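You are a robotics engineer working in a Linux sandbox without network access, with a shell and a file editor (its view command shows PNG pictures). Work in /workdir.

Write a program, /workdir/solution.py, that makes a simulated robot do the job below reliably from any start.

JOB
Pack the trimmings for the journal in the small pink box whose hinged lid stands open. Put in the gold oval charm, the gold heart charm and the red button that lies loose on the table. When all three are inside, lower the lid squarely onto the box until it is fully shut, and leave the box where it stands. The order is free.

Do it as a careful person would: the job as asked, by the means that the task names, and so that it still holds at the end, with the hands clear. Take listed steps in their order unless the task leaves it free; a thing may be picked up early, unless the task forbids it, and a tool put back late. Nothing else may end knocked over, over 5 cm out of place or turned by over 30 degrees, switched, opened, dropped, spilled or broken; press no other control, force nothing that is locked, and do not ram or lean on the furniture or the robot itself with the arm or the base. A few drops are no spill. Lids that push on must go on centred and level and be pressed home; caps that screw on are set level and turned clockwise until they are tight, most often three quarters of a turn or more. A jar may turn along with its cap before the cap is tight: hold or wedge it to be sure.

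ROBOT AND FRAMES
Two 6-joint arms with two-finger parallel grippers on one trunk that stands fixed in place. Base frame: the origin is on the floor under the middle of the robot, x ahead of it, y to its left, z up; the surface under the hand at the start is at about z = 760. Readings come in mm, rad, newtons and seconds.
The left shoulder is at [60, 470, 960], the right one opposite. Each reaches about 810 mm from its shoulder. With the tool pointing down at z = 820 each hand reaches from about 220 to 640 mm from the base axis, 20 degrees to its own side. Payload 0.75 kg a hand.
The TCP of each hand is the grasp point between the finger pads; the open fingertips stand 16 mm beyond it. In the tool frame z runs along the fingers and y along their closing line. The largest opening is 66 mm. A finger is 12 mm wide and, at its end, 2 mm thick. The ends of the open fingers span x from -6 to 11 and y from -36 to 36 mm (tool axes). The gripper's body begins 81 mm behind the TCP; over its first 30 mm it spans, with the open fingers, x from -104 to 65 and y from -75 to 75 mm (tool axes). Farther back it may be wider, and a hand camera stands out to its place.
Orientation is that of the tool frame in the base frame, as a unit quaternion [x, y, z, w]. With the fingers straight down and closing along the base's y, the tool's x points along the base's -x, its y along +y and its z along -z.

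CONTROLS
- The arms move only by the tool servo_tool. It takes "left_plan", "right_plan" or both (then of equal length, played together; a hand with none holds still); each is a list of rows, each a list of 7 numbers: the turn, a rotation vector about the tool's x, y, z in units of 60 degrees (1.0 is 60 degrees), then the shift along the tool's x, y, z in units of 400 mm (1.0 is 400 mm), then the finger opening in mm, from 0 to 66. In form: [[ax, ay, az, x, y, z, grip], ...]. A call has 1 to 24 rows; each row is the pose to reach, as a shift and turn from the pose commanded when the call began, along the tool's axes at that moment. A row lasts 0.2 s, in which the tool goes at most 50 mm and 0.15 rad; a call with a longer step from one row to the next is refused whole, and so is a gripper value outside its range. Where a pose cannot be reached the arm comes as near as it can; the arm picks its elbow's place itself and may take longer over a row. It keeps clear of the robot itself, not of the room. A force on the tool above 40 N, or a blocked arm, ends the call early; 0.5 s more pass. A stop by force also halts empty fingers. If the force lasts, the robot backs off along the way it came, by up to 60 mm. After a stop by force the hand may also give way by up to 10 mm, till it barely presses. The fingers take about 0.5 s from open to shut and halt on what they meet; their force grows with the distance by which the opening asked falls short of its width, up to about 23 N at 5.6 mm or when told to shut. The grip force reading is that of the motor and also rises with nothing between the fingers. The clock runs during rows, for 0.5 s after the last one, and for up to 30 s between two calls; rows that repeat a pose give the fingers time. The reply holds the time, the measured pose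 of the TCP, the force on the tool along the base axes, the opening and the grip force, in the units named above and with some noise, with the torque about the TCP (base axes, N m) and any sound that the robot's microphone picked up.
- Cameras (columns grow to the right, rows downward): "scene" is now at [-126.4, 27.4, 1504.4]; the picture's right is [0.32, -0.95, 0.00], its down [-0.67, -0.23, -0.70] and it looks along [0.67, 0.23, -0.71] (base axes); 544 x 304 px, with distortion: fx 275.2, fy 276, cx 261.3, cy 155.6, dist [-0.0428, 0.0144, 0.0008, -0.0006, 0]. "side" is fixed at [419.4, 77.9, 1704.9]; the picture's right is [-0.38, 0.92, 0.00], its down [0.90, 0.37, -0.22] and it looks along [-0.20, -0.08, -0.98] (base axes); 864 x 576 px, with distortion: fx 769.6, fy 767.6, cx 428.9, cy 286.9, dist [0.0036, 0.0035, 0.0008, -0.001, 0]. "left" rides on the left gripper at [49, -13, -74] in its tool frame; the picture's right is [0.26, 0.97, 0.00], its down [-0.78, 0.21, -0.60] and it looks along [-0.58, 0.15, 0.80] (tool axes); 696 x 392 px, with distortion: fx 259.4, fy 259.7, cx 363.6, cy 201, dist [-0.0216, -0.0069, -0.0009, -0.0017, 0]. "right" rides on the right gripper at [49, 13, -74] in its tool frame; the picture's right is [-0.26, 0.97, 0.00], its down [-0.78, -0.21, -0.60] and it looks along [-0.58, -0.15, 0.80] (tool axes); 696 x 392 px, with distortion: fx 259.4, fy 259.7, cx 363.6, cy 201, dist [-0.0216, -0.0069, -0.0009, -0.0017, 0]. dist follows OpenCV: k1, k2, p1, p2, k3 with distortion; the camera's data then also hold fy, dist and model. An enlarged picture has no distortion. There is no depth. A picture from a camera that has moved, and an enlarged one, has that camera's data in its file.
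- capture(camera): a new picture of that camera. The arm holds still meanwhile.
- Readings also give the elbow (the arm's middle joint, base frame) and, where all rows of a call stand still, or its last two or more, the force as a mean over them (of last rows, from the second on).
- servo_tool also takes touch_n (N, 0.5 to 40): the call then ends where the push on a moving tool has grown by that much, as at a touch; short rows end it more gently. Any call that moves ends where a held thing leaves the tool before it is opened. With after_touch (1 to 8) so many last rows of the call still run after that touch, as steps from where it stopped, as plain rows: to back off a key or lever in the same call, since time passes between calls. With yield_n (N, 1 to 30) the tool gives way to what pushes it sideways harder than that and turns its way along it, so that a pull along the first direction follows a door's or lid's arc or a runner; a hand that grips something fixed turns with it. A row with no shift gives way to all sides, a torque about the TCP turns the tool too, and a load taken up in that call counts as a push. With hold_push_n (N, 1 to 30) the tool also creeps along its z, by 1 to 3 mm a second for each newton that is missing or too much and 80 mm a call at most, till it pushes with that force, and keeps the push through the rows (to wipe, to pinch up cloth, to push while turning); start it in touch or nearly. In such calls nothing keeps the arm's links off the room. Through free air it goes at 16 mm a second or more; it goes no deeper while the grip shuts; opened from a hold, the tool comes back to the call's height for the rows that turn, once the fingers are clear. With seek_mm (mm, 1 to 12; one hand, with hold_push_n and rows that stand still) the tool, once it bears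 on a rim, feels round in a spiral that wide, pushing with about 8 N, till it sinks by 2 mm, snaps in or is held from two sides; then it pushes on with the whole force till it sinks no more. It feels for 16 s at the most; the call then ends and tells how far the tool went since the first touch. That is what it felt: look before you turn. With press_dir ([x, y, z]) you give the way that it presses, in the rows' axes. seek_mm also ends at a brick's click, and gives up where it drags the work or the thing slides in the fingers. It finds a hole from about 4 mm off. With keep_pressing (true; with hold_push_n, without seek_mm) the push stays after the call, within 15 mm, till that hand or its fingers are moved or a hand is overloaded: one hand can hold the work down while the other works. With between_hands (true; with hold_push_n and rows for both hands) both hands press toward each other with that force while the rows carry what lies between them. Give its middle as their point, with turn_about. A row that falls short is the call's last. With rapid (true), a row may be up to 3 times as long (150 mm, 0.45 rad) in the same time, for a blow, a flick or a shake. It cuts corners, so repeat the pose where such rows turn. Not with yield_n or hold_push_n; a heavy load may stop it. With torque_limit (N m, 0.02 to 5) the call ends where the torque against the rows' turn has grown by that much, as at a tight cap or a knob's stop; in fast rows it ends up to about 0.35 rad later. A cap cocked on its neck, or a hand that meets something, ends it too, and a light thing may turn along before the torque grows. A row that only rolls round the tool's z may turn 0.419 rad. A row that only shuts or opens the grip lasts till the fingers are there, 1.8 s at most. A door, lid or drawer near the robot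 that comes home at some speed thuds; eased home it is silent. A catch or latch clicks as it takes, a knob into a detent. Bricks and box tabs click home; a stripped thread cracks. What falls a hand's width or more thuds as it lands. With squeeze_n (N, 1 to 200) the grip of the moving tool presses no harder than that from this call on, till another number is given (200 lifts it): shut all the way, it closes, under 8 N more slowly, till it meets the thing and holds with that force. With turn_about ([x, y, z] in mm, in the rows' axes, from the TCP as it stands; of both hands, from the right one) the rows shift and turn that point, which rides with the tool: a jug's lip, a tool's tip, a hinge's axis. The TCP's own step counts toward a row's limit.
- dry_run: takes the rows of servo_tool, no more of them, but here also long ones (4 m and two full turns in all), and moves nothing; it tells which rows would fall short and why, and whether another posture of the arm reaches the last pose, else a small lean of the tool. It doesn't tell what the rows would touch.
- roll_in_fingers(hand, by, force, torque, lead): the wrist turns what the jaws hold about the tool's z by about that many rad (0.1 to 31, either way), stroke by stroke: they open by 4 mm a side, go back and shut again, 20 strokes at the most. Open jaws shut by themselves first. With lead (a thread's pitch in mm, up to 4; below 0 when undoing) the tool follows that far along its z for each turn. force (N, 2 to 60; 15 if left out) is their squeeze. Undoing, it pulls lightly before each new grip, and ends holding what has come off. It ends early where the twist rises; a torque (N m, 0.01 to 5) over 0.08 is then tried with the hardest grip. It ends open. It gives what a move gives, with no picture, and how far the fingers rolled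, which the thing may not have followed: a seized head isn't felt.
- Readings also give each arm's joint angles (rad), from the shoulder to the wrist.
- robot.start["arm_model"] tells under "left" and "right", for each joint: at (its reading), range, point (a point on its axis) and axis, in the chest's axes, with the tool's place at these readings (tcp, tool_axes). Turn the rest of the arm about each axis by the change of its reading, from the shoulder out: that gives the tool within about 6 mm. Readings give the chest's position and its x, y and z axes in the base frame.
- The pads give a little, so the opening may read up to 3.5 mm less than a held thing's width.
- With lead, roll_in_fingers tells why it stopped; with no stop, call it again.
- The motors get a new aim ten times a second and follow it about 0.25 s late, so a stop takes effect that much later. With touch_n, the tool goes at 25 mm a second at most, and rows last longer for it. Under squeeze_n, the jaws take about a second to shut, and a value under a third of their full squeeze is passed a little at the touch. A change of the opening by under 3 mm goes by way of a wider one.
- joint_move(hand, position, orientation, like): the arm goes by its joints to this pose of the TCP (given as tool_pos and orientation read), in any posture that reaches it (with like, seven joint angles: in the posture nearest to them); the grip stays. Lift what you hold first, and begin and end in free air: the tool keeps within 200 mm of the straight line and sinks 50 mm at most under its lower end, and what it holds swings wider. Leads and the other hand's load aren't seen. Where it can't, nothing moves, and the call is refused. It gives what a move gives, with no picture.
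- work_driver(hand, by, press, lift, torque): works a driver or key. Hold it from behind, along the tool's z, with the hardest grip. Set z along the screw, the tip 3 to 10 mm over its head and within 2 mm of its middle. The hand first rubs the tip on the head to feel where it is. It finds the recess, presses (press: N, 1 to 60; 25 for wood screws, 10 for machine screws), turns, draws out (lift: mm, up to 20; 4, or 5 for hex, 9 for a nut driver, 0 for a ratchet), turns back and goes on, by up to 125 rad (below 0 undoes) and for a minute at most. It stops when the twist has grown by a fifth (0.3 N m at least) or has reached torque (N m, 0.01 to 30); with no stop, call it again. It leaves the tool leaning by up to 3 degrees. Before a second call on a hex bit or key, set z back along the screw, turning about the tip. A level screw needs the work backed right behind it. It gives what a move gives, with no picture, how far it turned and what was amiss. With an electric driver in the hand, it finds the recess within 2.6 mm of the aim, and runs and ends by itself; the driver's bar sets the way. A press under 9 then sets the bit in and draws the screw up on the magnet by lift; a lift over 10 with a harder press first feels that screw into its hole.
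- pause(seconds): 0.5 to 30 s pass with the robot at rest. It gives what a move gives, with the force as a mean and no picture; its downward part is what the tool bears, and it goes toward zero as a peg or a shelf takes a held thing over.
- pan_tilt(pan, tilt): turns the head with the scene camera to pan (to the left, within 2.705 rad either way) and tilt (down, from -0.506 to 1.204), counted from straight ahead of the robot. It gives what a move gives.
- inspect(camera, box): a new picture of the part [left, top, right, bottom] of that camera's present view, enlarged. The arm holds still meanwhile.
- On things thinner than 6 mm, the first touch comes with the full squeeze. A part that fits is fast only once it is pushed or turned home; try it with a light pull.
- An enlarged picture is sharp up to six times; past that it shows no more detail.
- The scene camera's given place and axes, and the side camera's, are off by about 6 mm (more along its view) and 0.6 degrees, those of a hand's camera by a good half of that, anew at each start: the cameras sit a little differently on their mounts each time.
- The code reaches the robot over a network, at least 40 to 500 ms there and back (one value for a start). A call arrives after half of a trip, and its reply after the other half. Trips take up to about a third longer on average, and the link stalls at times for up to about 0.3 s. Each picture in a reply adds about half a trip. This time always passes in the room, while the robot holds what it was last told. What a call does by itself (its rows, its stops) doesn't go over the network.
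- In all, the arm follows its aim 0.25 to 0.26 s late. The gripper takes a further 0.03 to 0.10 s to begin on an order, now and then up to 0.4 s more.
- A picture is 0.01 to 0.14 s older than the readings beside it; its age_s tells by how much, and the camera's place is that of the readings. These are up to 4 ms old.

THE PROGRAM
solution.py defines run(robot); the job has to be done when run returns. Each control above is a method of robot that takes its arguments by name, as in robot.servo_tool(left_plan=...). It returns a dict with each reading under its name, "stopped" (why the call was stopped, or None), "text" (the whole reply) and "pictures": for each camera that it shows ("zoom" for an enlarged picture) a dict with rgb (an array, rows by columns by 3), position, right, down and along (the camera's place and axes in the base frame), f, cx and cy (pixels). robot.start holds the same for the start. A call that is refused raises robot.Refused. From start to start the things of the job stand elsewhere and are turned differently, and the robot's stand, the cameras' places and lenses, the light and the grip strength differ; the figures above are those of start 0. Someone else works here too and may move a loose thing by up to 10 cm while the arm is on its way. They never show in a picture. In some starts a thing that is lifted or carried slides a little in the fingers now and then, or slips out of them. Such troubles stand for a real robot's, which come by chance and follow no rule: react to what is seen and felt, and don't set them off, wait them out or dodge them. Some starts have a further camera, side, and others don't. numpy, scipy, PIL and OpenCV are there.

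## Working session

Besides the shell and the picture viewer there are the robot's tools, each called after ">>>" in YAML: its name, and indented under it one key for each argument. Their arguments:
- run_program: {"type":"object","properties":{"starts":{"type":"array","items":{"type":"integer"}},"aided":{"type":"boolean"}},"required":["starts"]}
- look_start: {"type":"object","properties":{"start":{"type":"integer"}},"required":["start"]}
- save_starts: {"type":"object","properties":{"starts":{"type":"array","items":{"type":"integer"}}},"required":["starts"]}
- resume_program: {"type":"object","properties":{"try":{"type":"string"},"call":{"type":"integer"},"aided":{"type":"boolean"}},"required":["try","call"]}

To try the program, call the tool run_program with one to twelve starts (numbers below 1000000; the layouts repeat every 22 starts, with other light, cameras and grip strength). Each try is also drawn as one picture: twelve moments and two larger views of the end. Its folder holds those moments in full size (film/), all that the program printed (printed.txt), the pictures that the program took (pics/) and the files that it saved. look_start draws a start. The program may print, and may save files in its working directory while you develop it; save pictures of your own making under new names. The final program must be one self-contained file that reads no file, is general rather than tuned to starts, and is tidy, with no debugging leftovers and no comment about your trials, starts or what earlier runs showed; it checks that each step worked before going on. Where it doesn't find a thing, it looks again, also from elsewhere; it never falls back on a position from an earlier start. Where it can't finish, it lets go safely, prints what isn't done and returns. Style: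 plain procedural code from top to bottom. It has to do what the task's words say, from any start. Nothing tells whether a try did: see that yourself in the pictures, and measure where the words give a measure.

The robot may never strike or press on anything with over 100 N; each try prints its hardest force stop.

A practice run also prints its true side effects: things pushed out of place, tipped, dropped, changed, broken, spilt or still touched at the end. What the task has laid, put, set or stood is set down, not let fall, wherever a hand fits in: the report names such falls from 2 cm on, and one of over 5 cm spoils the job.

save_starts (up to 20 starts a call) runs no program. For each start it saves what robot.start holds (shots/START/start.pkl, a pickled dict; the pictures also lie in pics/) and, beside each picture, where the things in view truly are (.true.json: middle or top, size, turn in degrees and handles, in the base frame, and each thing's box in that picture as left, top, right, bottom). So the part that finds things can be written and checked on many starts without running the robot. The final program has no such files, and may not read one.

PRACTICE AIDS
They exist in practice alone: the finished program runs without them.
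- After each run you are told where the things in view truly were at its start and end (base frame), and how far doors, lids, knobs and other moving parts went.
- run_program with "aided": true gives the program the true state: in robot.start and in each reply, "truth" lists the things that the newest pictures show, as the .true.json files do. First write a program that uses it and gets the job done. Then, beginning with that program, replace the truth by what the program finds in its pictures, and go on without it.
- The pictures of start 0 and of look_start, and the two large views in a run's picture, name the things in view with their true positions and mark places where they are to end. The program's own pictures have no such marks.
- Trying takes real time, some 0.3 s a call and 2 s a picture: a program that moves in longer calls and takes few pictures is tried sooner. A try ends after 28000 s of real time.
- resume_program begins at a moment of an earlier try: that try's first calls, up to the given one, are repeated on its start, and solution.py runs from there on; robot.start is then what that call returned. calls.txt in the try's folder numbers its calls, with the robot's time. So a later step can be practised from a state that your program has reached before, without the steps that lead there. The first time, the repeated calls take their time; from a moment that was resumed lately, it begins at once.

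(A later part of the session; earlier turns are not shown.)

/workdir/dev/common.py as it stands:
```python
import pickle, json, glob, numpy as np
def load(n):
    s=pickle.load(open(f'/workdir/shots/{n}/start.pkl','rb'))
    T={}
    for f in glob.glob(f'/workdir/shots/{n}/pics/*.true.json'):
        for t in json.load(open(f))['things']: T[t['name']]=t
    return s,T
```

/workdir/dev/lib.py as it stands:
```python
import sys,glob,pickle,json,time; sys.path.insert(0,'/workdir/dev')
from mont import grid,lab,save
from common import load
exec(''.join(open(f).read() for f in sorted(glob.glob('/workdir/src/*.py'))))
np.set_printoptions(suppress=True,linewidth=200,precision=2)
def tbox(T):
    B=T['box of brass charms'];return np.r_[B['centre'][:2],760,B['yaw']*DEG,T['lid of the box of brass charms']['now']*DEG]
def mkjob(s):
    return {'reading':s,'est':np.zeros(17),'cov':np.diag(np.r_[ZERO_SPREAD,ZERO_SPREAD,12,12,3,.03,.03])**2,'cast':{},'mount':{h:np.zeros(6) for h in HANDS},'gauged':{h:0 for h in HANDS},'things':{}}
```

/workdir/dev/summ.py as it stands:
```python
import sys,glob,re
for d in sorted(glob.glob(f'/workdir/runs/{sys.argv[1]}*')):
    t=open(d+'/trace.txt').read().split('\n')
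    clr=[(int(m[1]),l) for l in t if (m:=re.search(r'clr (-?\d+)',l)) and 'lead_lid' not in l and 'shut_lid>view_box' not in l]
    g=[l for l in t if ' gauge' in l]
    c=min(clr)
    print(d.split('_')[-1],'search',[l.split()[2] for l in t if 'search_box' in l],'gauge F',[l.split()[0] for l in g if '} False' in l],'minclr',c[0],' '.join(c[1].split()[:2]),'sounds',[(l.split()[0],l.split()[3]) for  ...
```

```bash
cd /workdir && cat src/d_plan.py
```

```text
# ---------------------------------------------------------------- choosing poses

def crowding(gap):
    return (max(16 - gap, 0) / 3.5) ** 2 + 12 * max(3 - gap, 0)


def strain(q):
    """The cost of postures: infinite out of the joints' ranges, high near a stretched elbow or a straight wrist."""
    cost = (np.maximum(1.1 - q[..., 2], 0) / 0.25) ** 2 + (np.maximum(0.6 - q[..., 4], 0) / 0.2) ** 2
    return np.where(in_range(q), cost + 0.04 * q[..., 5] ** 2, np.inf)


def cheapest(costs, extra_cost):
    """The least total of cost and extra cost, and its index; the extra is worked out only where it can matter."""
    best = (np.inf, 0)
    for k in np.argsort(costs):
        if costs[k] >= 0.85 * best[0]:
            break
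        best = min(best, (costs[k] + extra_cost(k), k))
    return best


def leaning(angles):
    """Tool axes with the fingers down, after leans about x and y and a turn about the fingers, in degrees."""
    return turned("XYZ", (angles + [0, 180, 0]) * DEG)


def likeness(q, postures):
    """How much postures are like the given ones: about 1 for each that is the same."""
    spread = np.array([0.3, 0.3, 0.4, 0.5, 0.5, 1.2])
    return sum(np.exp(-np.sum(((q - posture) / spread) ** 2, axis=-1) / 2) for posture in postures)


def hidden(job, hand, pose, points):
    """The share of these points that the hand camera would not see from a pose."""
    lens = job["lens"][hand]
    free = sample(lens["free"], project(lens, (points - pose[0]) @ pose[1]))
    return 1 - np.mean(free * in_sight(job["est"][BOX], pose[0] + pose[1] @ lens["at"], points))


def plan_look(job, hand, points, unlike=()):
    """The cost and pose of a safe view of these points, in a posture unlike the given ones and those that failed."""
    box = job["est"][BOX]
    middle = (points.min(axis=0) + points.max(axis=0)) / 2
    options = lattice(range(-30, 31, 15), range(-30, 31, 15), range(0, 360, 30), (5, -20), (-50, 0, 50), TIP[2:])
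    axes = leaning(options[:, :3])
    at = backed((middle - np.einsum("nij,nj->ni", axes, options[:, 3:]), axes), box[2] + LOOK_HEIGHT - middle[2])[0]
    q = inverse(hand, (at, axes))
    costs = (3 * strain(q) + 15 * (1 + axes[:, 2, 2]) + length(options[:, 3:] - TIP) / 40
             + 0.3 * length(q - joints(job, hand)) + 8 * likeness(q, [*unlike, *job["failed"][hand]]))
    cost, k = cheapest(costs, lambda k: (20 * hidden(job, hand, (at[k], axes[k]), points)
                                         + crowding(clearance(box, (at[k], axes[k]), gripper_points(66)) - 12)))
    return cost, (at[k], axes[k])


def grasps(job, thing, axes):
    """For a stack of tool axes: TCP positions that set the fingertips on the table to either side of a thing,
    its width between them, and how far the two points of contact are from facing each other."""
    closing = axes[:, :2, 1]
    along = thing["outline"] @ closing.T
    weights = [np.exp((side - side.max(axis=0)) / 0.7) for side in (along, -along)]
    one, other = [w.T @ thing["outline"] / w.sum(axis=0)[:, None] for w in weights]
    middle = np.c_[thing["at"][:2] + (one + other) / 2, np.full(len(axes), job["est"][BOX][2])]
    low_corner = axes @ TIP - axes[:, :, 0] * np.clip(15 * axes[:, 2:, 0], -4.5, 4.5)
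    return middle - low_corner, np.ptp(along, axis=0), np.sum((one - other) * closing[:, ::-1] * [1, -1], axis=1)


def grasp_pose(job, thing, axes):
    return grasps(job, thing, axes[None])[0][0], axes


def other_places(job, thing):
    return [other["at"] for other in job["things"].values() if length(other["at"] - thing["at"]) > 15]


def litter_near(job, place, radius):
    return min(np.sum(length(job["litter"] - place) < radius), 15)


def best_way_down(job, hand, thing, axes, costs, openings, last_openings):
    """Of these ways down to a thing, the best one once reach, room and view are counted: its cost, axes and opening."""
    box, avoid = job["est"][BOX], other_places(job, thing)
    at = grasps(job, thing, axes)[0]
    q = inverse(hand, (at, axes))
    costs = costs + strain(q) + 3 * likeness(q, job["failed"][hand])
    costs[~in_range(inverse(hand, backed((at, axes), SAFE_HEIGHT)), 0.1)] = np.inf

    def extra_cost(k):
        poses = [backed((at[k], axes[k]), height) for height in (0, 25, 50, 80, 120)]
        gap = clearance(box, poses[0], gripper_points(last_openings[k]), avoid)
        if gap < 1:
            return np.inf
        gap = min(gap, *[clearance(box, pose, gripper_points(openings[k]), avoid) for pose in poses[1:]])
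        return crowding(gap) + 20 * max(hidden(job, hand, pose, ring(thing["at"], 14)) for pose in poses[:4])
    cost, k = cheapest(costs, extra_cost)
    return cost, axes[k], openings[k]


def plan_pick(job, hand, thing):
    """To get hold of so thin an edge, the fingers have to stand nearly upright, and both on the bare table."""
    turn, lean, play = lattice(range(0, 360, 10), range(-20, 21, 5), (20, 10)).T
    axes = turned("ZY", np.c_[turn, lean + 180] * DEG)
    _, widths, skews = grasps(job, thing, axes)
    costs = (lean / 7) ** 2 + (skews / 2.5) ** 2 + widths - widths.min() + (20 - play) / 2
    costs += litter_near(job, thing["at"], 30) + sum(8 * (length(miss - thing["at"]) < 25) for miss in job["misses"])
    return best_way_down(job, hand, thing, axes, costs, *[np.round(widths + play)] * 2)


def plan_touch(job, hand, thing):
    """To put their tips on a thing, the fingers may lean any way."""
    axes = leaning(lattice(range(-42, 43, 7), range(-42, 43, 7), range(0, 360, 12)))
    costs = SLIDE_COST + 10 * (1 + axes[:, 2, 2]) + 5 * axes[:, 2, 1] ** 2
    return best_way_down(job, hand, thing, axes, costs, [42] * len(axes), [TIPS_TOGETHER] * len(axes))


def onward_cost(job, hand):
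    """The cost of bringing what that hand holds into the box, if need be by handing it on."""
    return min(job["access"][hand], RELAY_COST + job["access"][OTHER[hand]])


def choose_hand(job, thing):
    def cost(hand):
        if over_floor(job["est"][BOX], thing["at"]):
            return job["access"][hand]
        sliding = SLIDE_COST + plan_touch(job, hand, thing)[0]
        return min(plan_pick(job, hand, thing)[0], sliding) + onward_cost(job, hand)
    return min(HANDS, key=lambda hand: (cost(hand), length(thing["at"] - SHOULDER[hand])))


def plan_slide(job, hand, thing):
    """The cost, tool axes, opening and shift with which the fingertips best draw a thing out to where it can be
    picked up; the cost includes that of the picking."""
    first_cost, axes, opening = plan_touch(job, hand, thing)
    at = grasp_pose(job, thing, axes)[0] + THICK * UP
    skin = np.vstack([gripper_points(TIPS_TOGETHER), (ring(thing["at"], 12) - at) @ axes])
    shifts, parts = np.vstack([ring(0, 50, 12), ring(0, 85, 12)]), np.linspace(0.25, 1, 4)
    costs = strain(inverse(hand, (at + shifts, axes))) + length(shifts) / 60
    for k, shift in enumerate(shifts):
        costs[k] += min([60] + [length(thing["at"] + shift - spot) for spot in job["bare"]]) / 30
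        costs[k] += sum(litter_near(job, thing["at"] + shift * t, 16) for t in parts)

    def extra_cost(k):
        poses = [(at + shifts[k] * t, axes) for t in parts] + [backed((at + shifts[k], axes), 120 * t) for t in parts]
        gap = min(clearance(job["est"][BOX], pose, skin, other_places(job, thing)) for pose in poses)
        if gap < 2:
            return np.inf
        moved = dict(thing, at=thing["at"] + shifts[k])
        return crowding(gap) + min(plan_pick(job, taker, moved)[0] + onward_cost(job, taker) for taker in HANDS)
    cost, k = cheapest(costs, extra_cost)
    return first_cost + cost - onward_cost(job, hand), axes, opening, shifts[k]


def plan_drop(job, hand, load, opening, spots):
    """The cost and pose of the best way to set a thing down near one of these spots, sought from coarse to fine.
    The ends of the box are filled first. load is the thing's rim in the tool frame."""
    box, skin = job["est"][BOX], np.vstack([gripper_points(opening), load])
    options = np.array([np.r_[spot, angles] for spot in spots
                        for angles in lattice(range(-36, 37, 12), range(-36, 37, 12), range(0, 360, 30))])
    for scale in (1, 0.5, 0.5, 0):
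        axes = leaning(options[:, 3:])
        heights = -np.min((skin[skin[:, 2] > 0] - TIP) @ axes[:, 2].T, axis=0)
        at = tip_at(options[:, :3] + np.outer(heights, UP), axes)[0]
        fall = options[:, 2] - spots[0][2]
        costs = strain(inverse(hand, (at, axes))) + ((heights + fall) / 6) ** 2 + fall / 3
        costs += np.maximum(28 - np.abs(to_box(box, options[:, :3])[:, 0]), 0) / 3 * (len(job["packed"]) < 2)
        for thing in job["things"].values():
            costs += np.minimum((np.maximum(32 - length(options[:, :2] - thing["at"][:2]), 0) / 4) ** 2, 10)
        costs[(fall < -0.1) | ~in_range(inverse(hand, backed((at, axes), SAFE_HEIGHT)), 0.1)] = np.inf
        cost, k = cheapest(costs, lambda k: crowding(
            min(clearance(box, backed((at[k], axes[k]), height), skin) for height in (0, 28))))
        options = options[k] + scale * lattice(*[(-1, 0, 1)] * 6) * [6, 6, 4, 5, 5, 12]
    return cost, (at[k], axes[k])


def floor_spots(box):
    return from_box(box, lattice((-30, 0, 30), (-14, 8), [WALL]))


def access_costs(job):
    """What it costs each hand to get into the empty box."""
    spots = floor_spots(job["est"][BOX])
    return {hand: plan_drop(dict(job, things={}), hand, ring(TIP, 14), 32, spots)[0] for hand in HANDS}


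def tipping_cost(job, thing):
    """The cost of sliding a thing out, and of getting into the box, if the lid is first tipped forward."""
    if job["est"][BOX][4] < LID_TIPPED + 10 * DEG:
        return np.inf
    tipped = dict(job, est=np.r_[job["est"][:-1], LID_TIPPED])
    return TIPPING_COST + min(plan_slide(tipped, hand, thing)[0] for hand in HANDS) + min(access_costs(tipped).values())


def relay_spots(job, hand):
    """Bare places on the table from which that hand could best pick a thing up."""
    spots = [spot for spot in job["bare"] if all(length(spot - other["at"]) > 55 for other in job["things"].values())]
    costs = [plan_pick(job, hand, {"at": spot, "outline": ring(0, 11, 36)[:, :2]})[0] for spot in spots]
    return [spot for spot, cost in zip(spots, costs) if cost < min(min(costs) + 2, RELAY_COST)]


def plan_carry(job, hand, goal, load):
    """Poses that bring a held thing to a goal pose, low over the table and round the lid, if there is such a way.
    It is the shortest one through scattered waypoints; a leg is checked once it is part of the best way so far."""
    box = job["est"][BOX]
    skin = np.vstack([gripper_points(round(job["reading"][hand + "_grip_width"])), load])

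    def carried(point, axes):
        height = np.interp(gap_to(to_box(box, point)[:2], *BODY[:, :2]), (35, 85), (OVER_RIM, OVER_TABLE))
        return tip_at(np.r_[point[:2], box[2] + height - np.min((load - TIP) @ axes[2])], axes)

    def room(pose):
        return clearance(box, pose, skin) if in_range(inverse(hand, pose), 0.1) else -np.inf

    draws = np.random.default_rng(0).uniform(-1, 1, (600, 6)) * [210, 210, 0, 28, 28, 180]
    stops = [carried(box[:3] + draw[:3], leaning(draw[3:])) for draw in draws]
    stops = [pose_now(job, hand), goal] + [pose for pose in stops if room(pose) > 7][:150]
    tips, q = np.array([tip_of(pose) for pose in stops]), np.array([inverse(hand, pose) for pose in stops])
    rows = np.ceil(np.maximum(length(tips[:, None] - tips) / 14, np.abs(q[:, None] - q).max(axis=2) / 0.12))

    @cache
    def leg(i, j):
        poses, least = [], np.clip(min(room(stops[i]), room(stops[j])) - 2, 0, 6.5)
        for t in np.arange(1, rows[i, j] + 1) / rows[i, j]:
            poses.append(carried(tips[i] + (tips[j] - tips[i]) * t, forward(hand, q[i] + (q[j] - q[i]) * t)[1]))
            if room(poses[-1]) < least:
                return []
        return poses

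    costs = rows + 3
    for _ in range(1500):
        onward = dijkstra(costs.T, indices=1, return_predecessors=True)[1]
        path, i = [], 0
        while onward[i] >= 0 and leg(i, onward[i]):
            path, i = path + leg(i, onward[i]), onward[i]
        if onward[i] < 0:
            return path
        costs[i, onward[i]] = np.inf
    return []


def lid_stages(start_angle, first_lean, last_lean):
    """How the fingers lead the lid down, its edge loosely between them: the back one tips it over, the front one
    bears it down to the rim and then slips out from under the overhang. Each row holds the front fingertip's angle
    and radius about the hinge, the lean of the fingers toward the box's front, and their opening."""
    stages = []
    for angle in np.linspace(start_angle, LID_FALLS, 13):
        lean = np.interp(angle, (LID_FALLS, LID_OPEN), (last_lean, first_lean))
        slant = np.pi / 2 - lean - angle
        slack = np.interp(start_angle - angle, (0, 12 * DEG), (24, 8))
        tips = LID_LENGTH * np.cos(slant) - 17
        sides = (-LID_LENGTH * np.sin(slant), -tips * np.tan(slant))
        front = min(sides) - slack / 2
        stages.append((np.pi / 2 - lean + np.arctan2(front, tips), np.hypot(front, tips), lean,
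                       np.ptp(sides) + 5.5 / np.cos(slant) + slack))
    lowest = max(11 - 64 * np.sin(last_lean), -14) / 90
    for angle in np.r_[np.linspace(stages[-1][0], 8 * DEG, 17)[1:], np.linspace(7 * DEG, lowest, 32)]:
        stages.append((angle, np.interp(angle / DEG, (-9, -3, 2, 30), (91.5, 90, 90, 78)), last_lean,
                       np.interp(angle / DEG, (36, 50), (64, 24))))
    stages += [(lowest, radius, last_lean, 64) for radius in (*range(92, 98), 100, 104)]
    return np.array(stages)


def lid_poses(box, stages, side_lean, flip, along):
    """The poses for these stages, with the hand leaning to the side, turned half round or not, and placed along the
    hinge as given."""
    angle, radius, lean, opening = stages.T
    front = np.c_[0 * angle + along, -radius * np.cos(angle), radius * np.sin(angle) + 5 * abs(np.sin(side_lean))]
    middle = HINGE + front + opening[:, None] / 2 * np.c_[0 * lean, np.cos(lean), np.sin(lean)]
    axes = box_axes(box) @ turned("XYZ", lattice(lean, [np.pi + side_lean], [flip]))
    return tip_at(from_box(box, middle), axes)


def plan_lid(job, hand):
    """The cost of the best way to lower the lid, and its settings for lid_stages and lid_poses."""
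    box, skin = job["est"][BOX], gripper_points(40)
    body = skin[skin[:, 2] < -60]
    options = lattice((0, 15, 30), range(10, 36, 5), range(-40, 41, 10), (0, 180), (-36, -18, 0, 18, 36))
    costs = np.sum(((options - [0, 25, 0, 0, 0]) / [25, 7, 22, np.inf, 30]) ** 2, axis=1)
    options[:, :4] *= DEG

    def extra_cost(k):
        stages = lid_stages(box[4], *options[k, :2])
        at, axes = lid_poses(box, stages, *options[k, 2:])
        cost = max(strain(inverse(hand, (at, axes))).max(), strain(inverse(hand, backed((at[0], axes[0]), 50))))
        if cost == np.inf:
            return cost
        return cost + crowding(min(clearance(np.r_[box[:4], stages[j, 0] + 8 * DEG], (at[j], axes[j]), body)
                                   for j in range(0, len(stages), 8)))
    cost, k = cheapest(costs, extra_cost)
    return cost, options[k]
```

```bash
cd /workdir && cat src/e_steps.py
```

```text
# ---------------------------------------------------------------- looking

def fixed_cameras(job):
    return [camera for camera in ("scene", "side") if camera in job["robot"].start["pictures"]]


def overviews(job):
    """Views of the desk from the fixed cameras; later ones have the arms and the head turned other ways."""
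    for outward, swing in ((55, 0), (85, 35), (85, -35)):
        for hand in HANDS:
            park(job, hand, outward * DEG)
        dx, dy, dz = job["est"][BOX][:3] - job["robot"].start["pictures"]["scene"]["position"]
        job["reading"] = job["robot"].pan_tilt(pan=float(np.arctan2(dy, dx) + swing * DEG),
                                               tilt=float(min(np.arctan2(-dz, np.hypot(dx, dy)), 1.2)))
        for camera in fixed_cameras(job):
            yield snap(job, camera)


def pink_places(view):
    """Places on the table under pink patches of about the box's size within reach, the nearest first."""
    places = []
    mask = cv2.morphologyEx(np.uint8(pink_mask(view)), cv2.MORPH_CLOSE, np.ones((3, 3), np.uint8))
    mask = cv2.morphologyEx(mask, cv2.MORPH_OPEN, np.ones((5, 5), np.uint8))
    for contour in cv2.findContours(mask, cv2.RETR_EXTERNAL, cv2.CHAIN_APPROX_NONE)[0]:
        outline = on_plane(view, contour, TABLE + 40) - 40 * UP
        middle = outline.mean(axis=0)
        if 3000 < cv2.contourArea(np.float32(outline[:, :2])) < 45000:
            places.append((min(length(middle - SHOULDER[hand]) for hand in HANDS), middle))
    return [place for distance, place in sorted(places, key=lambda entry: entry[0]) if distance < 850]


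def bare_places(view, box):
    """Places round the box where this view shows nothing but the plain table."""
    places = []
    for place in np.vstack([ring(box[:3], 115, 12), ring(box[:3], 150, 12)]):
        pixels = project(view, np.vstack([ring(place, radius, radius) for radius in (6, 14, 22, 30, 38)]))
        grey = sample(view["rgb"][..., 1], pixels)
        tint = np.hypot(sample(view["redness"], pixels), sample(view["yellowness"], pixels))
        if grey.max() < 1.8 * grey.min() and tint.max() < 0.25:
            places.append(place)
    return places


def find_box(job):
    for view in overviews(job):
        for place in pink_places(view)[:4]:
            close = zoom(job, view, place, 230)
            for angles in ([LID_OPEN], [0, 30 * DEG, 80 * DEG]) if close else ():
                score, box = search_box(close, place, angles)
                if score > 0.55:
                    job["est"][BOX] = np.r_[box[:2], job["est"][BOX][2], box[3:]]
                    job["cov"][BOX, BOX] += np.diag([10, 10, 0, 0.03, 0.05]) ** 2
                    job["things"] = spot_things(job, close) | job["things"]
                    job["bare"] = bare_places(close, box)
                    job["access"] = access_costs(job)
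                    return
    raise Setback("the pink box is not to be seen")


def lose_box(job):
    job["access"], job["gauged"] = None, set()
    job["things"] = {name: thing for name, thing in job["things"].items() if name not in job["packed"]}
    raise Setback("the box is not as it was seen before")


def note_things(job, view):
    """Remember the trimmings in a view, unless they are known to lie elsewhere, and return them all."""
    seen = spot_things(job, view)
    for name, thing in seen.items():
        if length(thing["at"] - job["things"].get(name, thing)["at"]) < 35:
            job["things"][name] = thing
    return seen


def track_box(job, view):
    """Refine the estimates by what a hand view shows of the box, and notice if it has been moved."""
    before = job["est"][BOX].copy()
    if gauge(job, view) is not False:
        return
    if gauge(job, view, loose=True):
        if length(box_corners(job["est"][BOX]) - box_corners(before)).max() > 15:
            lose_box(job)
    elif pink_share(view, box_corners(before)) < 0.8:
        lose_box(job)


def look(job, hand):
    """Take a hand picture, keep track of the box by it, and return the trimmings seen."""
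    view = snap(job, hand)
    track_box(job, view)
    return note_things(job, view)


def go_to_see(job, hand, points, unlike=()):
    cost, pose = plan_look(job, hand, points, unlike)
    if cost > TOO_TIGHT:
        raise Setback(f"the {hand} hand cannot get a view")
    travel(job, hand, pose, 66)
    return snap(job, hand)


def box_marks(box):
    """Points to have in view for a good look at the box: on its floor, beside its rim and beside its lid's edge."""
    corners = np.vstack([lattice((-66, 66), (-50, 40), [38]), swung(lattice((-66, 66), [-56], [38]), box[4])])
    return np.vstack([floor_spots(box), from_box(box, corners)])


def view_box(job, hand, unlike=()):
    """Look at the box from above and make sure of its place and of the lid's angle; returns the trimmings seen."""
    view = go_to_see(job, hand, box_marks(job["est"][BOX]), unlike)
    angle = lid_angle(view, job["est"][BOX])
    swung_on = abs(angle - job["est"][BOX][4]) > 12 * DEG
    if swung_on:
        job["est"][BOX][4] = angle
    if not (gauge(job, view, loose=swung_on) or gauge(job, view, loose=True)):
        lose_box(job)
    return note_things(job, view)


def bring_in(job, hand):
    """Get the other arm out of the way. Where the box is new to a hand, measure its camera's mount and gauge it."""
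    park(job, OTHER[hand])
    if hand in job["gauged"]:
        return
    views = []
    for _ in range(4):
        views.append(go_to_see(job, hand, box_marks(job["est"][BOX]), [view["joints"] for view in views]))
    job["mount"][hand] = fit_mount(views, hand)
    fits = 0
    for view in views:
        place_camera(job, view)
        fits += bool(gauge(job, view, loose=not fits))
    if fits < 2:
        lose_box(job)
    job["gauged"].add(hand)
    for view in views:
        place_camera(job, view)
        note_things(job, view)


def scan(job):
    """Look the desk over, a view at a time: with the fixed cameras, then with the hands in and round the box."""
    box = job["est"][BOX].copy()
    yield
    for camera, place in product(fixed_cameras(job), [box[:3], *ring(box[:3], 200, 6)]):
        for hand in HANDS:
            park(job, hand)
        close = zoom(job, snap(job, camera), place, 170)
        if close:
            yield note_things(job, close)
    near = from_box(box, np.array([(0, 0, WALL), (0, 85, 0), (110, 0, 0), (0, -90, 0), (-110, 0, 0)]))
    for place in [*near, *ring(box[:3], 220)]:
        able = [hand for hand in HANDS if job["access"][hand] < np.inf]
        hand = min(able or HANDS, key=lambda hand: length(place - SHOULDER[hand]))
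        if plan_look(job, hand, ring(place, 30))[0] < TOO_TIGHT:
            bring_in(job, hand)
            yield note_things(job, go_to_see(job, hand, ring(place, 30)))


def locate(job, name):
    """Find a trimming and confirm it from close above. Gives the hand that did so, which is the one to take it."""
    for _ in scan(job):
        postures = []
        while name in job["things"] and len(postures) < 3:
            hand = choose_hand(job, job["things"][name])
            bring_in(job, hand)
            place = job["things"].pop(name)["at"]
            view = go_to_see(job, hand, ring(place, 22), postures)
            postures.append(view["joints"])
            track_box(job, view)
            if name in note_things(job, view) and length(job["things"][name]["at"] - place) < 25:
                job["litter"] = litter_edges(job, view, place)
                return hand
    return None


def sight(job, hand, name):
    """Look at a trimming again on the way down to it."""
    before = job["things"][name]
    thing = job["things"][name] = look(job, hand).get(name, before)
    if thing is before or length(thing["at"] - before["at"]) > 12:
        raise Setback(f"the {name} is not where it was seen")
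    return thing


# ---------------------------------------------------------------- the steps

def slide_out(job, hand, name, axes, shift):
    """Put the fingertips on a trimming that lies awkwardly, a little behind its middle, and draw it into the open."""
    thing = sight(job, hand, name)
    top = grasp_pose(job, thing, axes)[0] + THICK * UP - 3 * shift / length(shift)
    set_grip(job, hand, TIPS_TOGETHER)
    for height in (9, 3):
        home_in(job, hand, backed((top, axes), height))
    touch_down(job, hand)
    job["things"][name] = dict(thing, at=thing["at"] + shift)
    pressed = pose_now(job, hand)[0] - 3 * UP
    path = straight((pressed, axes), (pressed + shift, axes), 5)
    for k in range(0, len(path), 4):
        follow(job, hand, path[k:k + 4])
    rise(job, hand, 40)


def pinch_up(job, hand, name, axes):
    for height in (8, 3):
        home_in(job, hand, backed(grasp_pose(job, sight(job, hand, name), axes), height))
    touch_down(job, hand)
    thing = sight(job, hand, name)
    aside, off_centre, _ = (grasp_pose(job, thing, axes)[0] - pose_now(job, hand)[0]) * [1, 1, 0] @ axes
    if abs(aside) > 4 or abs(off_centre) > 8:
        raise Setback(f"the fingers came down beside the {name}")
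    set_grip(job, hand, 0)
    if not holds_thing(job, hand):
        job["misses"].append(thing["at"])
        raise Setback(f"the fingers missed the {name}")
    job["load"] = {"hand": hand, "name": name, "thing": job["things"].pop(name), "rim": ring(0, 14) @ axes + TIP}
    rise(job, hand, OVER_TABLE)


def pick_up(job, name):
    hand = locate(job, name)
    if not hand:
        raise Setback(f"the {name} is not to be seen")
    thing = job["things"][name]
    if over_floor(job["est"][BOX], thing["at"]):
        job["packed"].add(name)
        return
    plans = [plan_pick(job, hand, thing) + (None,)]
    if plans[0][0] > 2 * SLIDE_COST:
        plans.append(plan_slide(job, hand, thing))
    cost, axes, opening, shift = min(plans, key=lambda plan: plan[0])
    if cost > 2 * TIPPING_COST and cost > tipping_cost(job, thing):
        tip_lid(job)
        return
    if cost > TOO_TIGHT:
        raise Setback(f"there is no room to get at the {name}")
    travel(job, hand, backed(grasp_pose(job, thing, axes), 70), opening)
    glide(job, hand, backed(grasp_pose(job, sight(job, hand, name), axes), 28), 8)
    if shift is None:
        pinch_up(job, hand, name, axes)
    else:
        slide_out(job, hand, name, axes, shift)


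def check_load(job):
    """If the held trimming is gone, it is first sought under the hand."""
    load = job["load"]
    if not holds_thing(job, load["hand"]):
        below = np.r_[tip_of(pose_now(job, load["hand"]))[:2], job["est"][BOX][2]]
        job["things"][load["name"]], job["load"] = dict(load["thing"], at=below), None
        raise Setback(f"the {load['name']} slipped out of the fingers")


def put_down(job):
    """Set the held trimming down in the box, or on the table for the other hand if that gets in much better."""
    check_load(job)
    hand, name, rim = job["load"]["hand"], job["load"]["name"], job["load"]["rim"]
    box, opening = job["est"][BOX].copy(), round(job["reading"][hand + "_grip_width"]) + 9
    cost, goal = plan_drop(job, hand, rim, opening, floor_spots(box))
    if cost > RELAY_COST + job["access"][OTHER[hand]] and job["access"][OTHER[hand]] < job["access"][hand]:
        spots = relay_spots(job, OTHER[hand])
        if spots:
            cost, goal = min((cost, goal), plan_drop(job, hand, rim, opening, spots), key=lambda plan: plan[0])
    if cost > TOO_TIGHT:
        raise Setback(f"there is no room to set the {name} down")
    entry = backed(goal, OVER_RIM - WALL)
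    path = plan_carry(job, hand, entry, rim)
    if not path:
        travel(job, hand, entry)
    for k in range(0, len(path), 6):
        follow(job, hand, path[k:k + 6])
        check_load(job)
    look(job, hand)
    for height in (24, 10, 1):
        glide(job, hand, backed(rebased(goal, box, job["est"][BOX]), height), 6)
        check_load(job)
    place = tip_of(pose_now(job, hand))
    set_grip(job, hand, opening)
    job["things"][name], job["load"] = dict(job["load"]["thing"], at=place), None
    rise(job, hand, 70)
    set_grip(job, hand, 66)
    look(job, hand)
    if over_floor(job["est"][BOX], job["things"][name]["at"]):
        job["packed"].add(name)


def check_contents(job, hand):
    """See every trimming in the box. One that does not show there may lie under another; it must not lie outside."""
    unseen, postures = set(TRIMMINGS), []
    while unseen and len(postures) < 3:
        seen = view_box(job, hand, postures)
        postures.append(joints(job, hand))
        unseen -= {name for name in seen if over_floor(job["est"][BOX], seen[name]["at"])}
    for name in sorted(unseen):
        job["things"].pop(name, None)
        if locate(job, name) and not over_floor(job["est"][BOX], job["things"][name]["at"]):
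            job["packed"].discard(name)
            raise Setback(f"the {name} is not in the box")


def ready_for_lid(job):
    """Bring in the hand that best reaches the lid. Gives that hand and its settings for lowering the lid."""
    cost, settings, hand = min((plan_lid(job, hand) + (hand,) for hand in HANDS), key=lambda plan: plan[0])
    if cost > TOO_TIGHT:
        raise Setback("neither hand reaches the lid")
    bring_in(job, hand)
    return hand, settings


def lead_lid_down(job, hand, settings, lowest=-np.inf):
    """Take the lid's edge loosely between the fingers and lower it, all the way or to the given angle. Near the rim
    the hand draws off early if the lid is heard to be down, or if a finger bears on the box, which could tip it."""
    for height in (50, 24, 0):
        stages = lid_stages(job["est"][BOX][4], *settings[:2])
        poses = list(zip(*lid_poses(job["est"][BOX], stages, *settings[2:])))
        openings = 4 * np.round(stages[:, 3] / 4)
        if height == 50:
            travel(job, hand, backed(poses[0], height), openings[0])
        else:
            glide(job, hand, backed(poses[0], height), 8)
        look(job, hand)
    end = np.sum(stages[:, 0] + 6 * DEG > lowest)
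    for k in range(1, end, 4):
        follow(job, hand, poses[k:end][:4], openings[k:end][:4])
        if stages[k, 0] < 15 * DEG and ("thud" in job["reading"]["text"] or upward_force(job, hand) > 7.5):
            at, axes = pose_now(job, hand)
            glide(job, hand, (at + box_axes(job["est"][BOX]) @ [0, -15, 2], axes), 3)
            return


def tip_lid(job):
    """Tip the lid forward, to where its hinge still holds it up."""
    hand, settings = ready_for_lid(job)
    lead_lid_down(job, hand, settings, LID_TIPPED)
    view_box(job, hand)
    job["access"] = access_costs(job)


def press_lid(job, hand, settings):
    """Push a lid that has stayed ajar down with the fingertips, till they feel it bear on the box."""
    box = job["est"][BOX]
    axes = lid_poses(box, lid_stages(LID_OPEN, *settings[:2]), *settings[2:])[1][-1]
    poses = [tip_at(from_box(box, swung(np.array([settings[4], -20, LID[1, 2] + 5]), angle)), axes)
             for angle in np.linspace(box[4] + 15 * DEG, 0, 10)]
    travel(job, hand, poses[0], TIPS_TOGETHER)
    follow(job, hand, poses)
    touch_down(job, hand)


def shut_lid(job):
    hand, settings = ready_for_lid(job)
    view_box(job, hand)
    if job["est"][BOX][4] > LID_FALLS:
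        check_contents(job, hand)
        bring_in(job, hand)
        lead_lid_down(job, hand, settings)
    else:
        press_lid(job, hand, settings)
    view_box(job, hand)
    view_box(job, hand, [joints(job, hand)])
    job["shut"] = job["est"][BOX][4] < LID_SHUT
    if not job["shut"]:
        raise Setback("the lid is not shut")


def get_clear(job):
    """Set down whatever is held, open the fingers and lift both hands out of the way."""
    if job["load"]:
        hand, job["load"] = job["load"]["hand"], None
        pose = pose_now(job, hand)
        skin = gripper_points(32)
        for drop in np.arange(0, height_of(job, pose) - WALL, 2):
            if clearance(job["est"][BOX], backed(pose, -2), skin) > 2:
                pose = backed(pose, -2)
        glide(job, hand, pose, 6)
    for hand in HANDS:
        if job["grip"][hand] == 0:
            set_grip(job, hand, max(job["reading"][hand + "_grip_width"], 10) + 9)
        rise(job, hand, SAFE_HEIGHT)


def next_task(job, setbacks):
    """The name of the trimming to pack next, or "lid", or None once nothing is left that can be done."""
    if job["load"]:
        tasks = [job["load"]["name"]]
    else:
        tasks = [name for name in TRIMMINGS if name not in job["packed"]] or ["lid"] * (not job["shut"])
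    return min((task for task in tasks if setbacks.count(task) < MOST_SETBACKS),
               key=lambda task: setbacks.count(task) // 3, default=None)


def work_on(job, task):
    if not (job["load"] and job["access"]):
        get_clear(job)
    if not job["access"]:
        find_box(job)
    if task == "lid":
        shut_lid(job)
    elif job["est"][BOX][4] < LID_FALLS:
        lose_box(job)
    else:
        for _ in range(5):
            if not job["load"]:
                pick_up(job, task)
            if job["load"]:
                put_down(job)
            if task in job["packed"]:
                return
        raise Setback(f"the {task} is not in the box yet")


def new_job(robot):
    """All that the program knows and keeps track of."""
    job = {"robot": robot, "reading": robot.start, "cast": {}, "things": {}, "bare": [],
           "litter": np.zeros((0, 3)), "misses": [],
           "packed": set(), "gauged": set(), "load": None, "access": None, "shut": False,
           "aim": {}, "grip": {}, "way": {}, "mount": {}, "lens": {}, "failed": {}}
    for hand in HANDS:
        job["aim"][hand], job["grip"][hand] = read_pose(job, hand), 66
        job["way"][hand], job["mount"][hand], job["failed"][hand] = np.zeros(6), np.zeros(6), []
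        lens = job["lens"][hand] = mounted(bare_view(robot.start["pictures"][hand]), hand, np.zeros(6))
        lens["free"] = cv2.erode(free_of_fingers(lens, 66), np.ones((21, 21)), borderValue=0)
    x, y, _ = (job["aim"]["left"][0] + job["aim"]["right"][0]) / 2
    job["est"] = np.r_[np.zeros(12), x + 50, y, TABLE, 0, LID_OPEN]
    job["cov"] = np.diag(np.r_[ZERO_SPREAD, ZERO_SPREAD, 1, 1, 2, 0.01, 0.01]) ** 2
    return job


def run(robot):
    job, setbacks = new_job(robot), []
    while task := next_task(job, setbacks):
        try:
            work_on(job, task)
        except (Setback, robot.Refused) as trouble:
            print("Setback:", trouble)
            setbacks.append(task)
            for hand in HANDS:
                job["failed"][hand].append(joints(job, hand))
    try:
        get_clear(job)
        for hand in HANDS:
            park(job, hand)
    except (Setback, robot.Refused) as trouble:
        print("The hands may not be clear:", trouble)
    undone = [f"the {name} is not in the box" for name in TRIMMINGS if name not in job["packed"]]
    undone += [] if job["shut"] else ["the lid is not shut"]
    print("Not done: " + ", ".join(undone) if undone else "The trimmings are in the box and its lid is shut.")
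```

```bash
cd /workdir && cat dev/tr.sh; dev/tr.sh 019_start120 250 320 | cut -c1-220 | head -120
```

```text
#!/bin/bash
# tr.sh RUN FROM TO [exclude]
grep -v "${4:-gauge}" /workdir/runs/$1/trace.txt | sed 's/dq \[[^]]*\]//; s/pick_up>//; s/(array(\[-\?0. *, *-\?0. *,//; s/tip(box)//; s/  */ /g' | cut -c1-150 | awk -F'[][]' -v a=$2 -v b=$3 '$2>=a && $2<=b'
[250] put_down l (33,) [-0.6 -1.9 13.5] F [-19.4, 18.1, 3.7] g 32.8 0.1
[251] put_down>rise>glide l 5 [ 18.8 -20.6 67.1] err [-0.4 0.1 -2.9] F [6.8, -7.1, -6.9] g 32.8 clr 22 lid 79.0
[252] put_down l (66,) [ 19. -21.6 69.3] F [18.2, -15.3, -5.6] g 65.9 0.0
[253] seen left hear [435.2 10.8] [25.1 18.8] m0.4;
[254] get_clear>rise>glide l 6 [ 46. -48.5 145.7] err [-0.6 -0.3 -4.3] F [-19.8, 12.6, -3.6] g 65.9 clr 59 lid 79.0
[254] plan_lid left 2.6 [ 0. 25. 30. 0. 18.]
[254] plan_lid right 8.1 [ 0. 15. -40. 180. -18.]
[255] shut_lid>view_box>go_to_see>travel l 7 [ 74.8 -15.7 148. ] err [ 0.4 1.7 -4.1] F [17.2, -14.1, -0.5] g 65.9 clr 42 lid 79.0
[256] seen left hear [433.5 9.3] [24.8 18.5] m0.7;
[257] shut_lid>check_contents>view_box>go_to_see>travel l 1 [ 73.5 -15. 151.8] err [-0.2 0.3 -0.3] F [-0.2, 0.6, -7.3] g 65.9 clr 44 lid 79.0
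[258] seen left hear [433.5 9.5] [24.4 18.3] m0.8;
[259] shut_lid>check_contents>view_box>go_to_see>travel l 12 [ 77.5 41. 146.9] err [ 0.3 0.7 -3.1] F [12.3, -13.6, -2.5] g 65.9 clr 30 lid 79.0
[260] shut_lid>check_contents>view_box>go_to_see>travel>glide l 1 [ 77. 40.6 145.2] err [-0.5 1.5 -0.3] F [-4.2, 7.9, 2.1] g 65.9 clr 29 lid 79.0
[261] seen left hear [433.4 9.3] [24.9 18.4] m0.7;
[263] shut_lid>check_contents>view_box>go_to_see>travel l 33 [ 41.9 6.9 175.6] err [-0.1 0. -1.9] F [-10.9, 9.3, -0.4] g 65.9 clr 45 lid 79.0
[264] seen left
[266] shut_lid>check_contents>locate>scan>park l 24 [480.8 29.1 258.8] err [ 2.9 -0.6 -4.9] F [14.3, -0.6, 2.6] g 65.9 clr 216 lid 79.0
[268] seen scene
[270] seen scene
[272] seen scene
[274] seen scene
[276] seen scene
[278] seen scene
[280] seen scene
[282] seen side
[285] seen side
[287] seen side
[289] seen side
[291] seen side
[293] seen side
[295] shut_lid>check_contents>locate>scan>go_to_see>travel l 16 [ 42.3 -5. 166. ] err [0.1 0.4 0.7] F [-12.7, 14.2, -1.5] g 65.9 clr 115 lid 79.0
[296] seen left
[297] shut_lid>check_contents>locate>scan>go_to_see>travel l 3 [ 45.2 80.5 162.4] err [-0.8 2.1 -2.9] F [13.3, -15.4, -1.2] g 65.9 clr 122 lid 79.0
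[298] seen left
[299] shut_lid>check_contents>locate>scan>go_to_see>travel l 3 [108.3 -0.3 163.4] err [ 2.3 -0.7 -1.6] F [-13.6, 12.1, -2.8] g 65.9 clr 120 lid 79.0
[300] seen left
[301] shut_lid>check_contents>locate>scan>go_to_see>travel l 5 [ 49.7 -48.9 166.8] err [-0.9 -0.4 2. ] F [0.4, -1.4, 4.6] g 65.9 clr 110 lid 79.0
[302] seen left
[304] shut_lid>check_contents>locate>scan>bring_in>park l 16 [483.8 27.9 260.3] err [ 3.6 2.5 -3.3] F [12.6, -0.4, 2.3] g 65.9 clr 218 lid 79.0
[305] shut_lid>check_contents>locate>scan>bring_in>go_to_see>travel r 17 [-28.5 40.4 166.2] err [-5.6 1.4 0.6] F [-9.0, -14.6, -0.7] g 65.9 clr 119 li
[308] shut_lid>check_contents>locate>scan>bring_in>go_to_see>travel r 27 [-25.2 14. 174.4] err [ 2.3 -0.1 1.5] F [-8.4, -11.6, -1.6] g 65.9 clr 126 li
[310] shut_lid>check_contents>locate>scan>bring_in>go_to_see>travel r 6 [-72.3 67.5 165.3] err [1.3 0.6 0.6] F [8.8, 15.3, -1.5] g 65.9 clr 113 lid 79
[314] shut_lid>check_contents>locate>scan>bring_in>go_to_see>travel r 39 [ 33.8 77.2 163. ] err [2.5 0.3 3.7] F [-3.4, -9.1, 0.7] g 65.9 clr 123 lid 7
[315] seen right
[315] seen right
[315] seen right
[315] seen right
[316] shut_lid>check_contents>locate>scan>go_to_see>travel>rise>glide r 1 [ 33.1 89.9 146. ] err [-0.7 0.4 -4. ] F [0.6, 0.6, -7.8] g 65.9 clr 107 lid
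[317] shut_lid>check_contents>locate>scan>go_to_see>travel r 12 [-101.9 51.6 168.8] err [-1.4 3.4 3.3] F [12.1, 17.7, 1.6] g 65.9 clr 126 lid 79.0
[318] seen right
[319] shut_lid>check_contents>locate>scan>bring_in>park r 16 [-461.9 222.5 261.2] err [-0.7 1.2 -2.1] F [12.4, 0.0, 4.2] g 65.9 clr 218 lid 79.0
```

```bash
cd /workdir && grep -n "gauge" runs/019_start120/trace.txt | awk -F'[][]' '$2>=250 && $2<=330' | cut -c1-230; cat dev/lp.py | head -60; cat runs/019_start120/printed.txt | head -30
```

```text
332:[253]    gauge {} True share 0.92 [440.7  15.  760.1  99.4  78.7] [-0.3 -0.2  0.2  3.9  0.8 -0.5]
338:[256]    gauge {'loose': np.False_} True share 0.96 [440.9  14.5 760.1  99.4  78.7] [-0.3 -0.2  0.2  3.9  0.8 -0.5]
341:[258]    gauge {'loose': np.False_} True share 0.98 [441.1  14.4 760.1  99.6  79. ] [-0.3 -0.2  0.2  3.9  0.8 -0.5]
345:[261]    gauge {'loose': np.False_} True share 0.96 [440.8  14.3 760.1  99.3  79. ] [-0.3 -0.2  0.2  4.   0.8 -0.5]
348:[264]    gauge {'loose': np.True_} True share 0.94 [430.   19.  761.2  99.    2.6] [-0.3 -0.4  0.3  3.9  0.8 -0.6]
377:[315]    gauge {'loose': True} True share 0.57 [444.   15.  761.4 104.5  -1.7] [ 0.5  0.8  0.9 -1.2  0.7 -0.7]
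378:[315]    gauge {'loose': False} False share 0.5 [444.   15.  761.4 104.5  -1.7] [ 0.5  0.8  0.9 -1.2  0.7 -0.7]
379:[315]    gauge {'loose': False} True share 0.63 [429.5  19.4 761.2 104.6  -2.8] [-0.2  0.3  1.6  2.6  1.1 -4.6]
380:[315]    gauge {'loose': False} True share 0.64 [429.   25.1 761.4 103.9   0.5] [-0.4  0.4  1.3  3.9  0.3 -3.8]
# lp.py RUN COLS SCALE callnumbers... : pictures with model overlay
from lib import *
def getlog(d): return pickle.load(open(glob.glob(f'/workdir/runs/{d}')[0]+'/log.pkl','rb'))
def replay(L,n):
    k,w,r,st=L[n];last=[x[2] for x in L[:n+1] if 'left_tool_pos' in x[2]][-1]
    job={'reading':last,'est':st['est'].copy(),'cov':st['cov'].copy(),'mount':st['mount'],'cast':dict(st['cast']),'things':dict(st['things']),'aim':st['aim']}
    p=list(r['pictures'].values())[0]
    return job,make_view(job,st['kw']['camera'],p),p
if __name__=='__main__':
    L=getlog(sys.argv[1]);ims=[];sc=float(sys.argv[3])
    ns=[n for a in sys.argv[4:] for n in (range(int(a.split('-')[0]),int(a.split('-')[-1])+1))]
    for n in ns:
        if n>=len(L) or not L[n][2].get('pictures') or 'camera' not in L[n][3]['kw']: continue
        job,v,p=replay(L,n);job['est']=L[min(n+1,len(L)-1)][3]['est']
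        if v['camera'] in HANDS: place_camera(job,v)
        im=cv2.resize(p['rgb'],None,fx=sc,fy=sc)
        for s in project(v,box_corners(job['est'][BOX])):
            for q in s: cv2.circle(im,tuple(np.int32(np.clip(q*sc,-5000,5000))),1,(0,255,0),-1)
        ims.append(lab(im,f'{n} {v["camera"]}'))
    save('/workdir/dev/m.png',grid(ims,int(sys.argv[2])))
[39] Setback: the box is not as it was seen before
[105] Setback: the fingers missed the heart charm
[115] Setback: the heart charm is not where it was seen
[137] Setback: the left arm stopped short: stopped in row 3 (left hand): the held thing left the tool; the commanded pose is now the measured one
[137] Setback: the heart charm slipped out of the fingers
[404] Setback: 72.0 is not a number from 0 to 66
[543] Setback: 68.0 is not a number from 0 to 66
[718] The trimmings are in the box and its lid is shut.
```

```bash
cd /workdir && python dev/lp.py 019_start120 2 1 256 261 264 296 2>&1 | tail -5
```

```text
(no output)
```

View /workdir/dev/m.png

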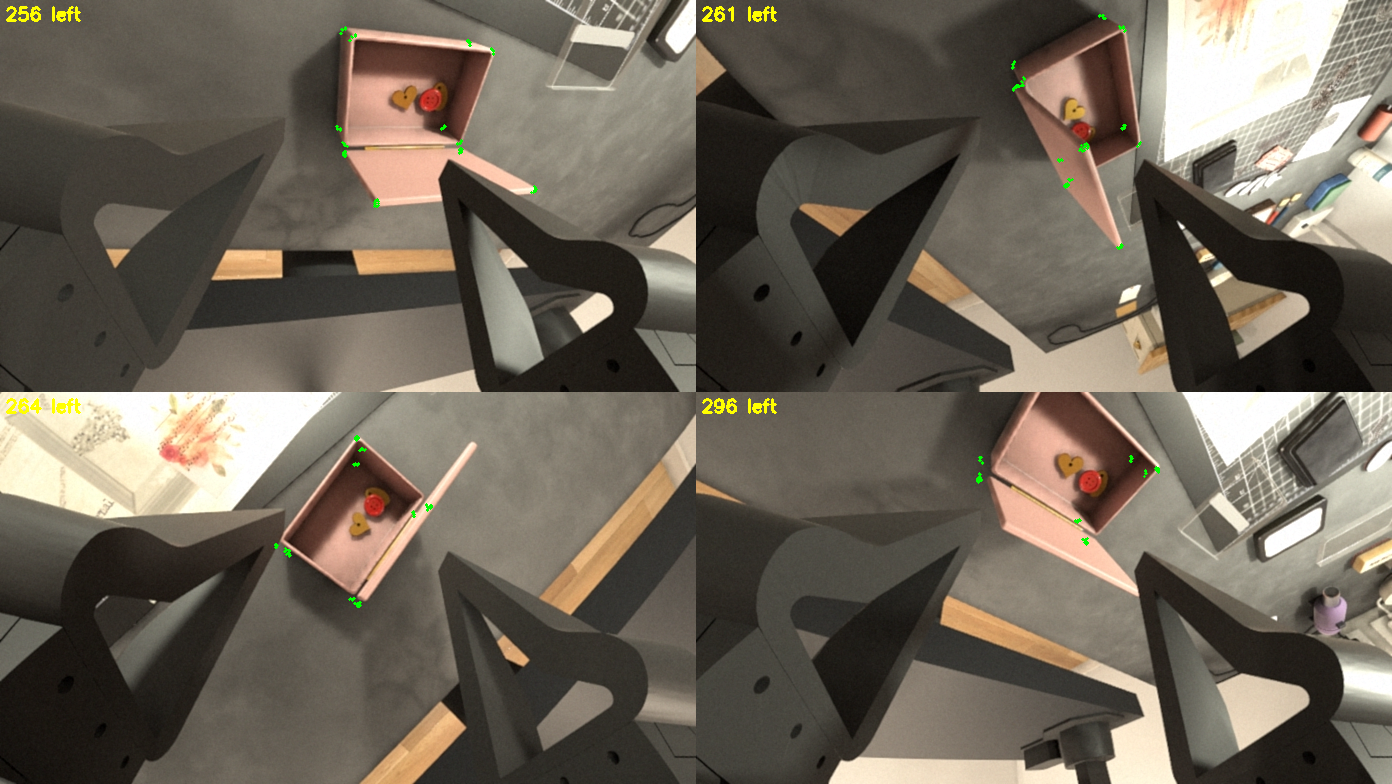

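```bash
cd /workdir && for s in 116 131; do grep "gauge" runs/019_start$s/trace.txt | tail -4 | cut -c1-200; done; cat dev/lib.py | head -40
```

```text
[196]    gauge {} True share 1.0 [459.9   1.8 759.   81.2 105.2] [ 0.   0.5 -0.5 -1.   1.1  1.5]
[198]    gauge {} True share 0.99 [460.3   1.9 759.   81.3 105.4] [ 0.1  0.5 -0.4 -1.   1.1  1.5]
[215]    gauge {'loose': np.True_} True share 0.85 [460.3   0.4 758.9  79.4  -5.7] [ 0.   0.5 -0.4 -1.   1.1  1.5]
[217]    gauge {'loose': np.False_} True share 0.58 [463.7  -2.  758.3  79.6  -5.6] [ 0.   0.4 -0.1 -1.   0.9  1.5]
[237]    gauge {} True share 1.0 [450.9  83.7 759.6 103.6 104.9] [ 1.4  0.1  0.3 -3.8 -0.2  2.5]
[239]    gauge {} True share 1.0 [450.7  83.7 759.7 103.5 105. ] [ 1.4  0.   0.3 -3.8 -0.2  2.4]
[254]    gauge {'loose': np.True_} True share 0.58 [456.   87.2 759.7 105.5  -8.6] [ 1.4  0.   0.4 -3.8 -0.3  2.4]
[256]    gauge {'loose': np.False_} True share 0.85 [449.8  86.4 759.5 105.5  -8.2] [ 1.4  0.1  0.4 -3.8 -0.3  2.5]
import sys,glob,pickle,json,time; sys.path.insert(0,'/workdir/dev')
from mont import grid,lab,save
from common import load
exec(''.join(open(f).read() for f in sorted(glob.glob('/workdir/src/*.py'))))
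np.set_printoptions(suppress=True,linewidth=200,precision=2)
def tbox(T):
    B=T['box of brass charms'];return np.r_[B['centre'][:2],760,B['yaw']*DEG,T['lid of the box of brass charms']['now']*DEG]
def mkjob(s):
    return {'reading':s,'est':np.zeros(17),'cov':np.diag(np.r_[ZERO_SPREAD,ZERO_SPREAD,12,12,3,.03,.03])**2,'cast':{},'mount':{h:np.zeros(6) for h in HANDS},'gauged':{h:0 for h in HANDS},'things':{}}
```

```bash
cd /workdir && python dev/lp.py 019_start116 2 1 215 217 && cp dev/m.png dev/m1.png && python dev/lp.py 019_start131 2 1 254 256 && python -c "
import cv2,numpy as np
cv2.imwrite('dev/m.png',np.vstack([cv2.imread('dev/m1.png'),cv2.imread('dev/m.png')]))"; python dev/summ.py 019 | cut -c1-200
```

```text
start109 search ['0.99'] gauge F [] minclr 8 [141] put_down sounds [] lid ['-0.1'] scan 0 highcarry 0
start112 search ['0.98'] gauge F [] minclr 9 [160] put_down sounds [] lid ['-0.5'] scan 1 highcarry 0
start113 search ['0.90'] gauge F [] minclr 9 [174] put_down sounds [] lid ['-0.2'] scan 0 highcarry 0
start114 search ['0.97'] gauge F ['[162]'] minclr 10 [97] put_down>glide sounds [('[361]', 'thud')] lid ['-0.2'] scan 19 highcarry 0
start115 search ['0.98'] gauge F [] minclr 11 [128] put_down>glide sounds [] lid ['-0.9'] scan 0 highcarry 0
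start116 search ['0.96'] gauge F [] minclr 10 [116] put_down>glide sounds [('[210]', 'thud')] lid ['-5.6'] scan 18 highcarry 0
start117 search ['0.98'] gauge F [] minclr 11 [117] put_down sounds [] lid ['-1.3'] scan 0 highcarry 0
start118 search ['0.86'] gauge F [] minclr 11 [163] put_down>glide sounds [] lid ['-0.3'] scan 0 highcarry 0
start119 search ['0.98'] gauge F [] minclr 9 [81] put_down sounds [] lid ['0.2'] scan 3 highcarry 0
start120 search ['0.98', '0.93'] gauge F ['[39]', '[39]', '[315]'] minclr 4 [249] put_down>glide sounds [('[137]', 'in'), ('[705]', 'thud')] lid ['0.2'] scan 119 highcarry 0
start121 search ['0.98'] gauge F [] minclr 11 [108] put_down sounds [('[172]', 'thud')] lid ['-0.2'] scan 0 highcarry 0
start131 search ['0.96'] gauge F [] minclr 11 [218] put_down sounds [('[249]', 'thud')] lid ['-8.2'] scan 0 highcarry 0
```

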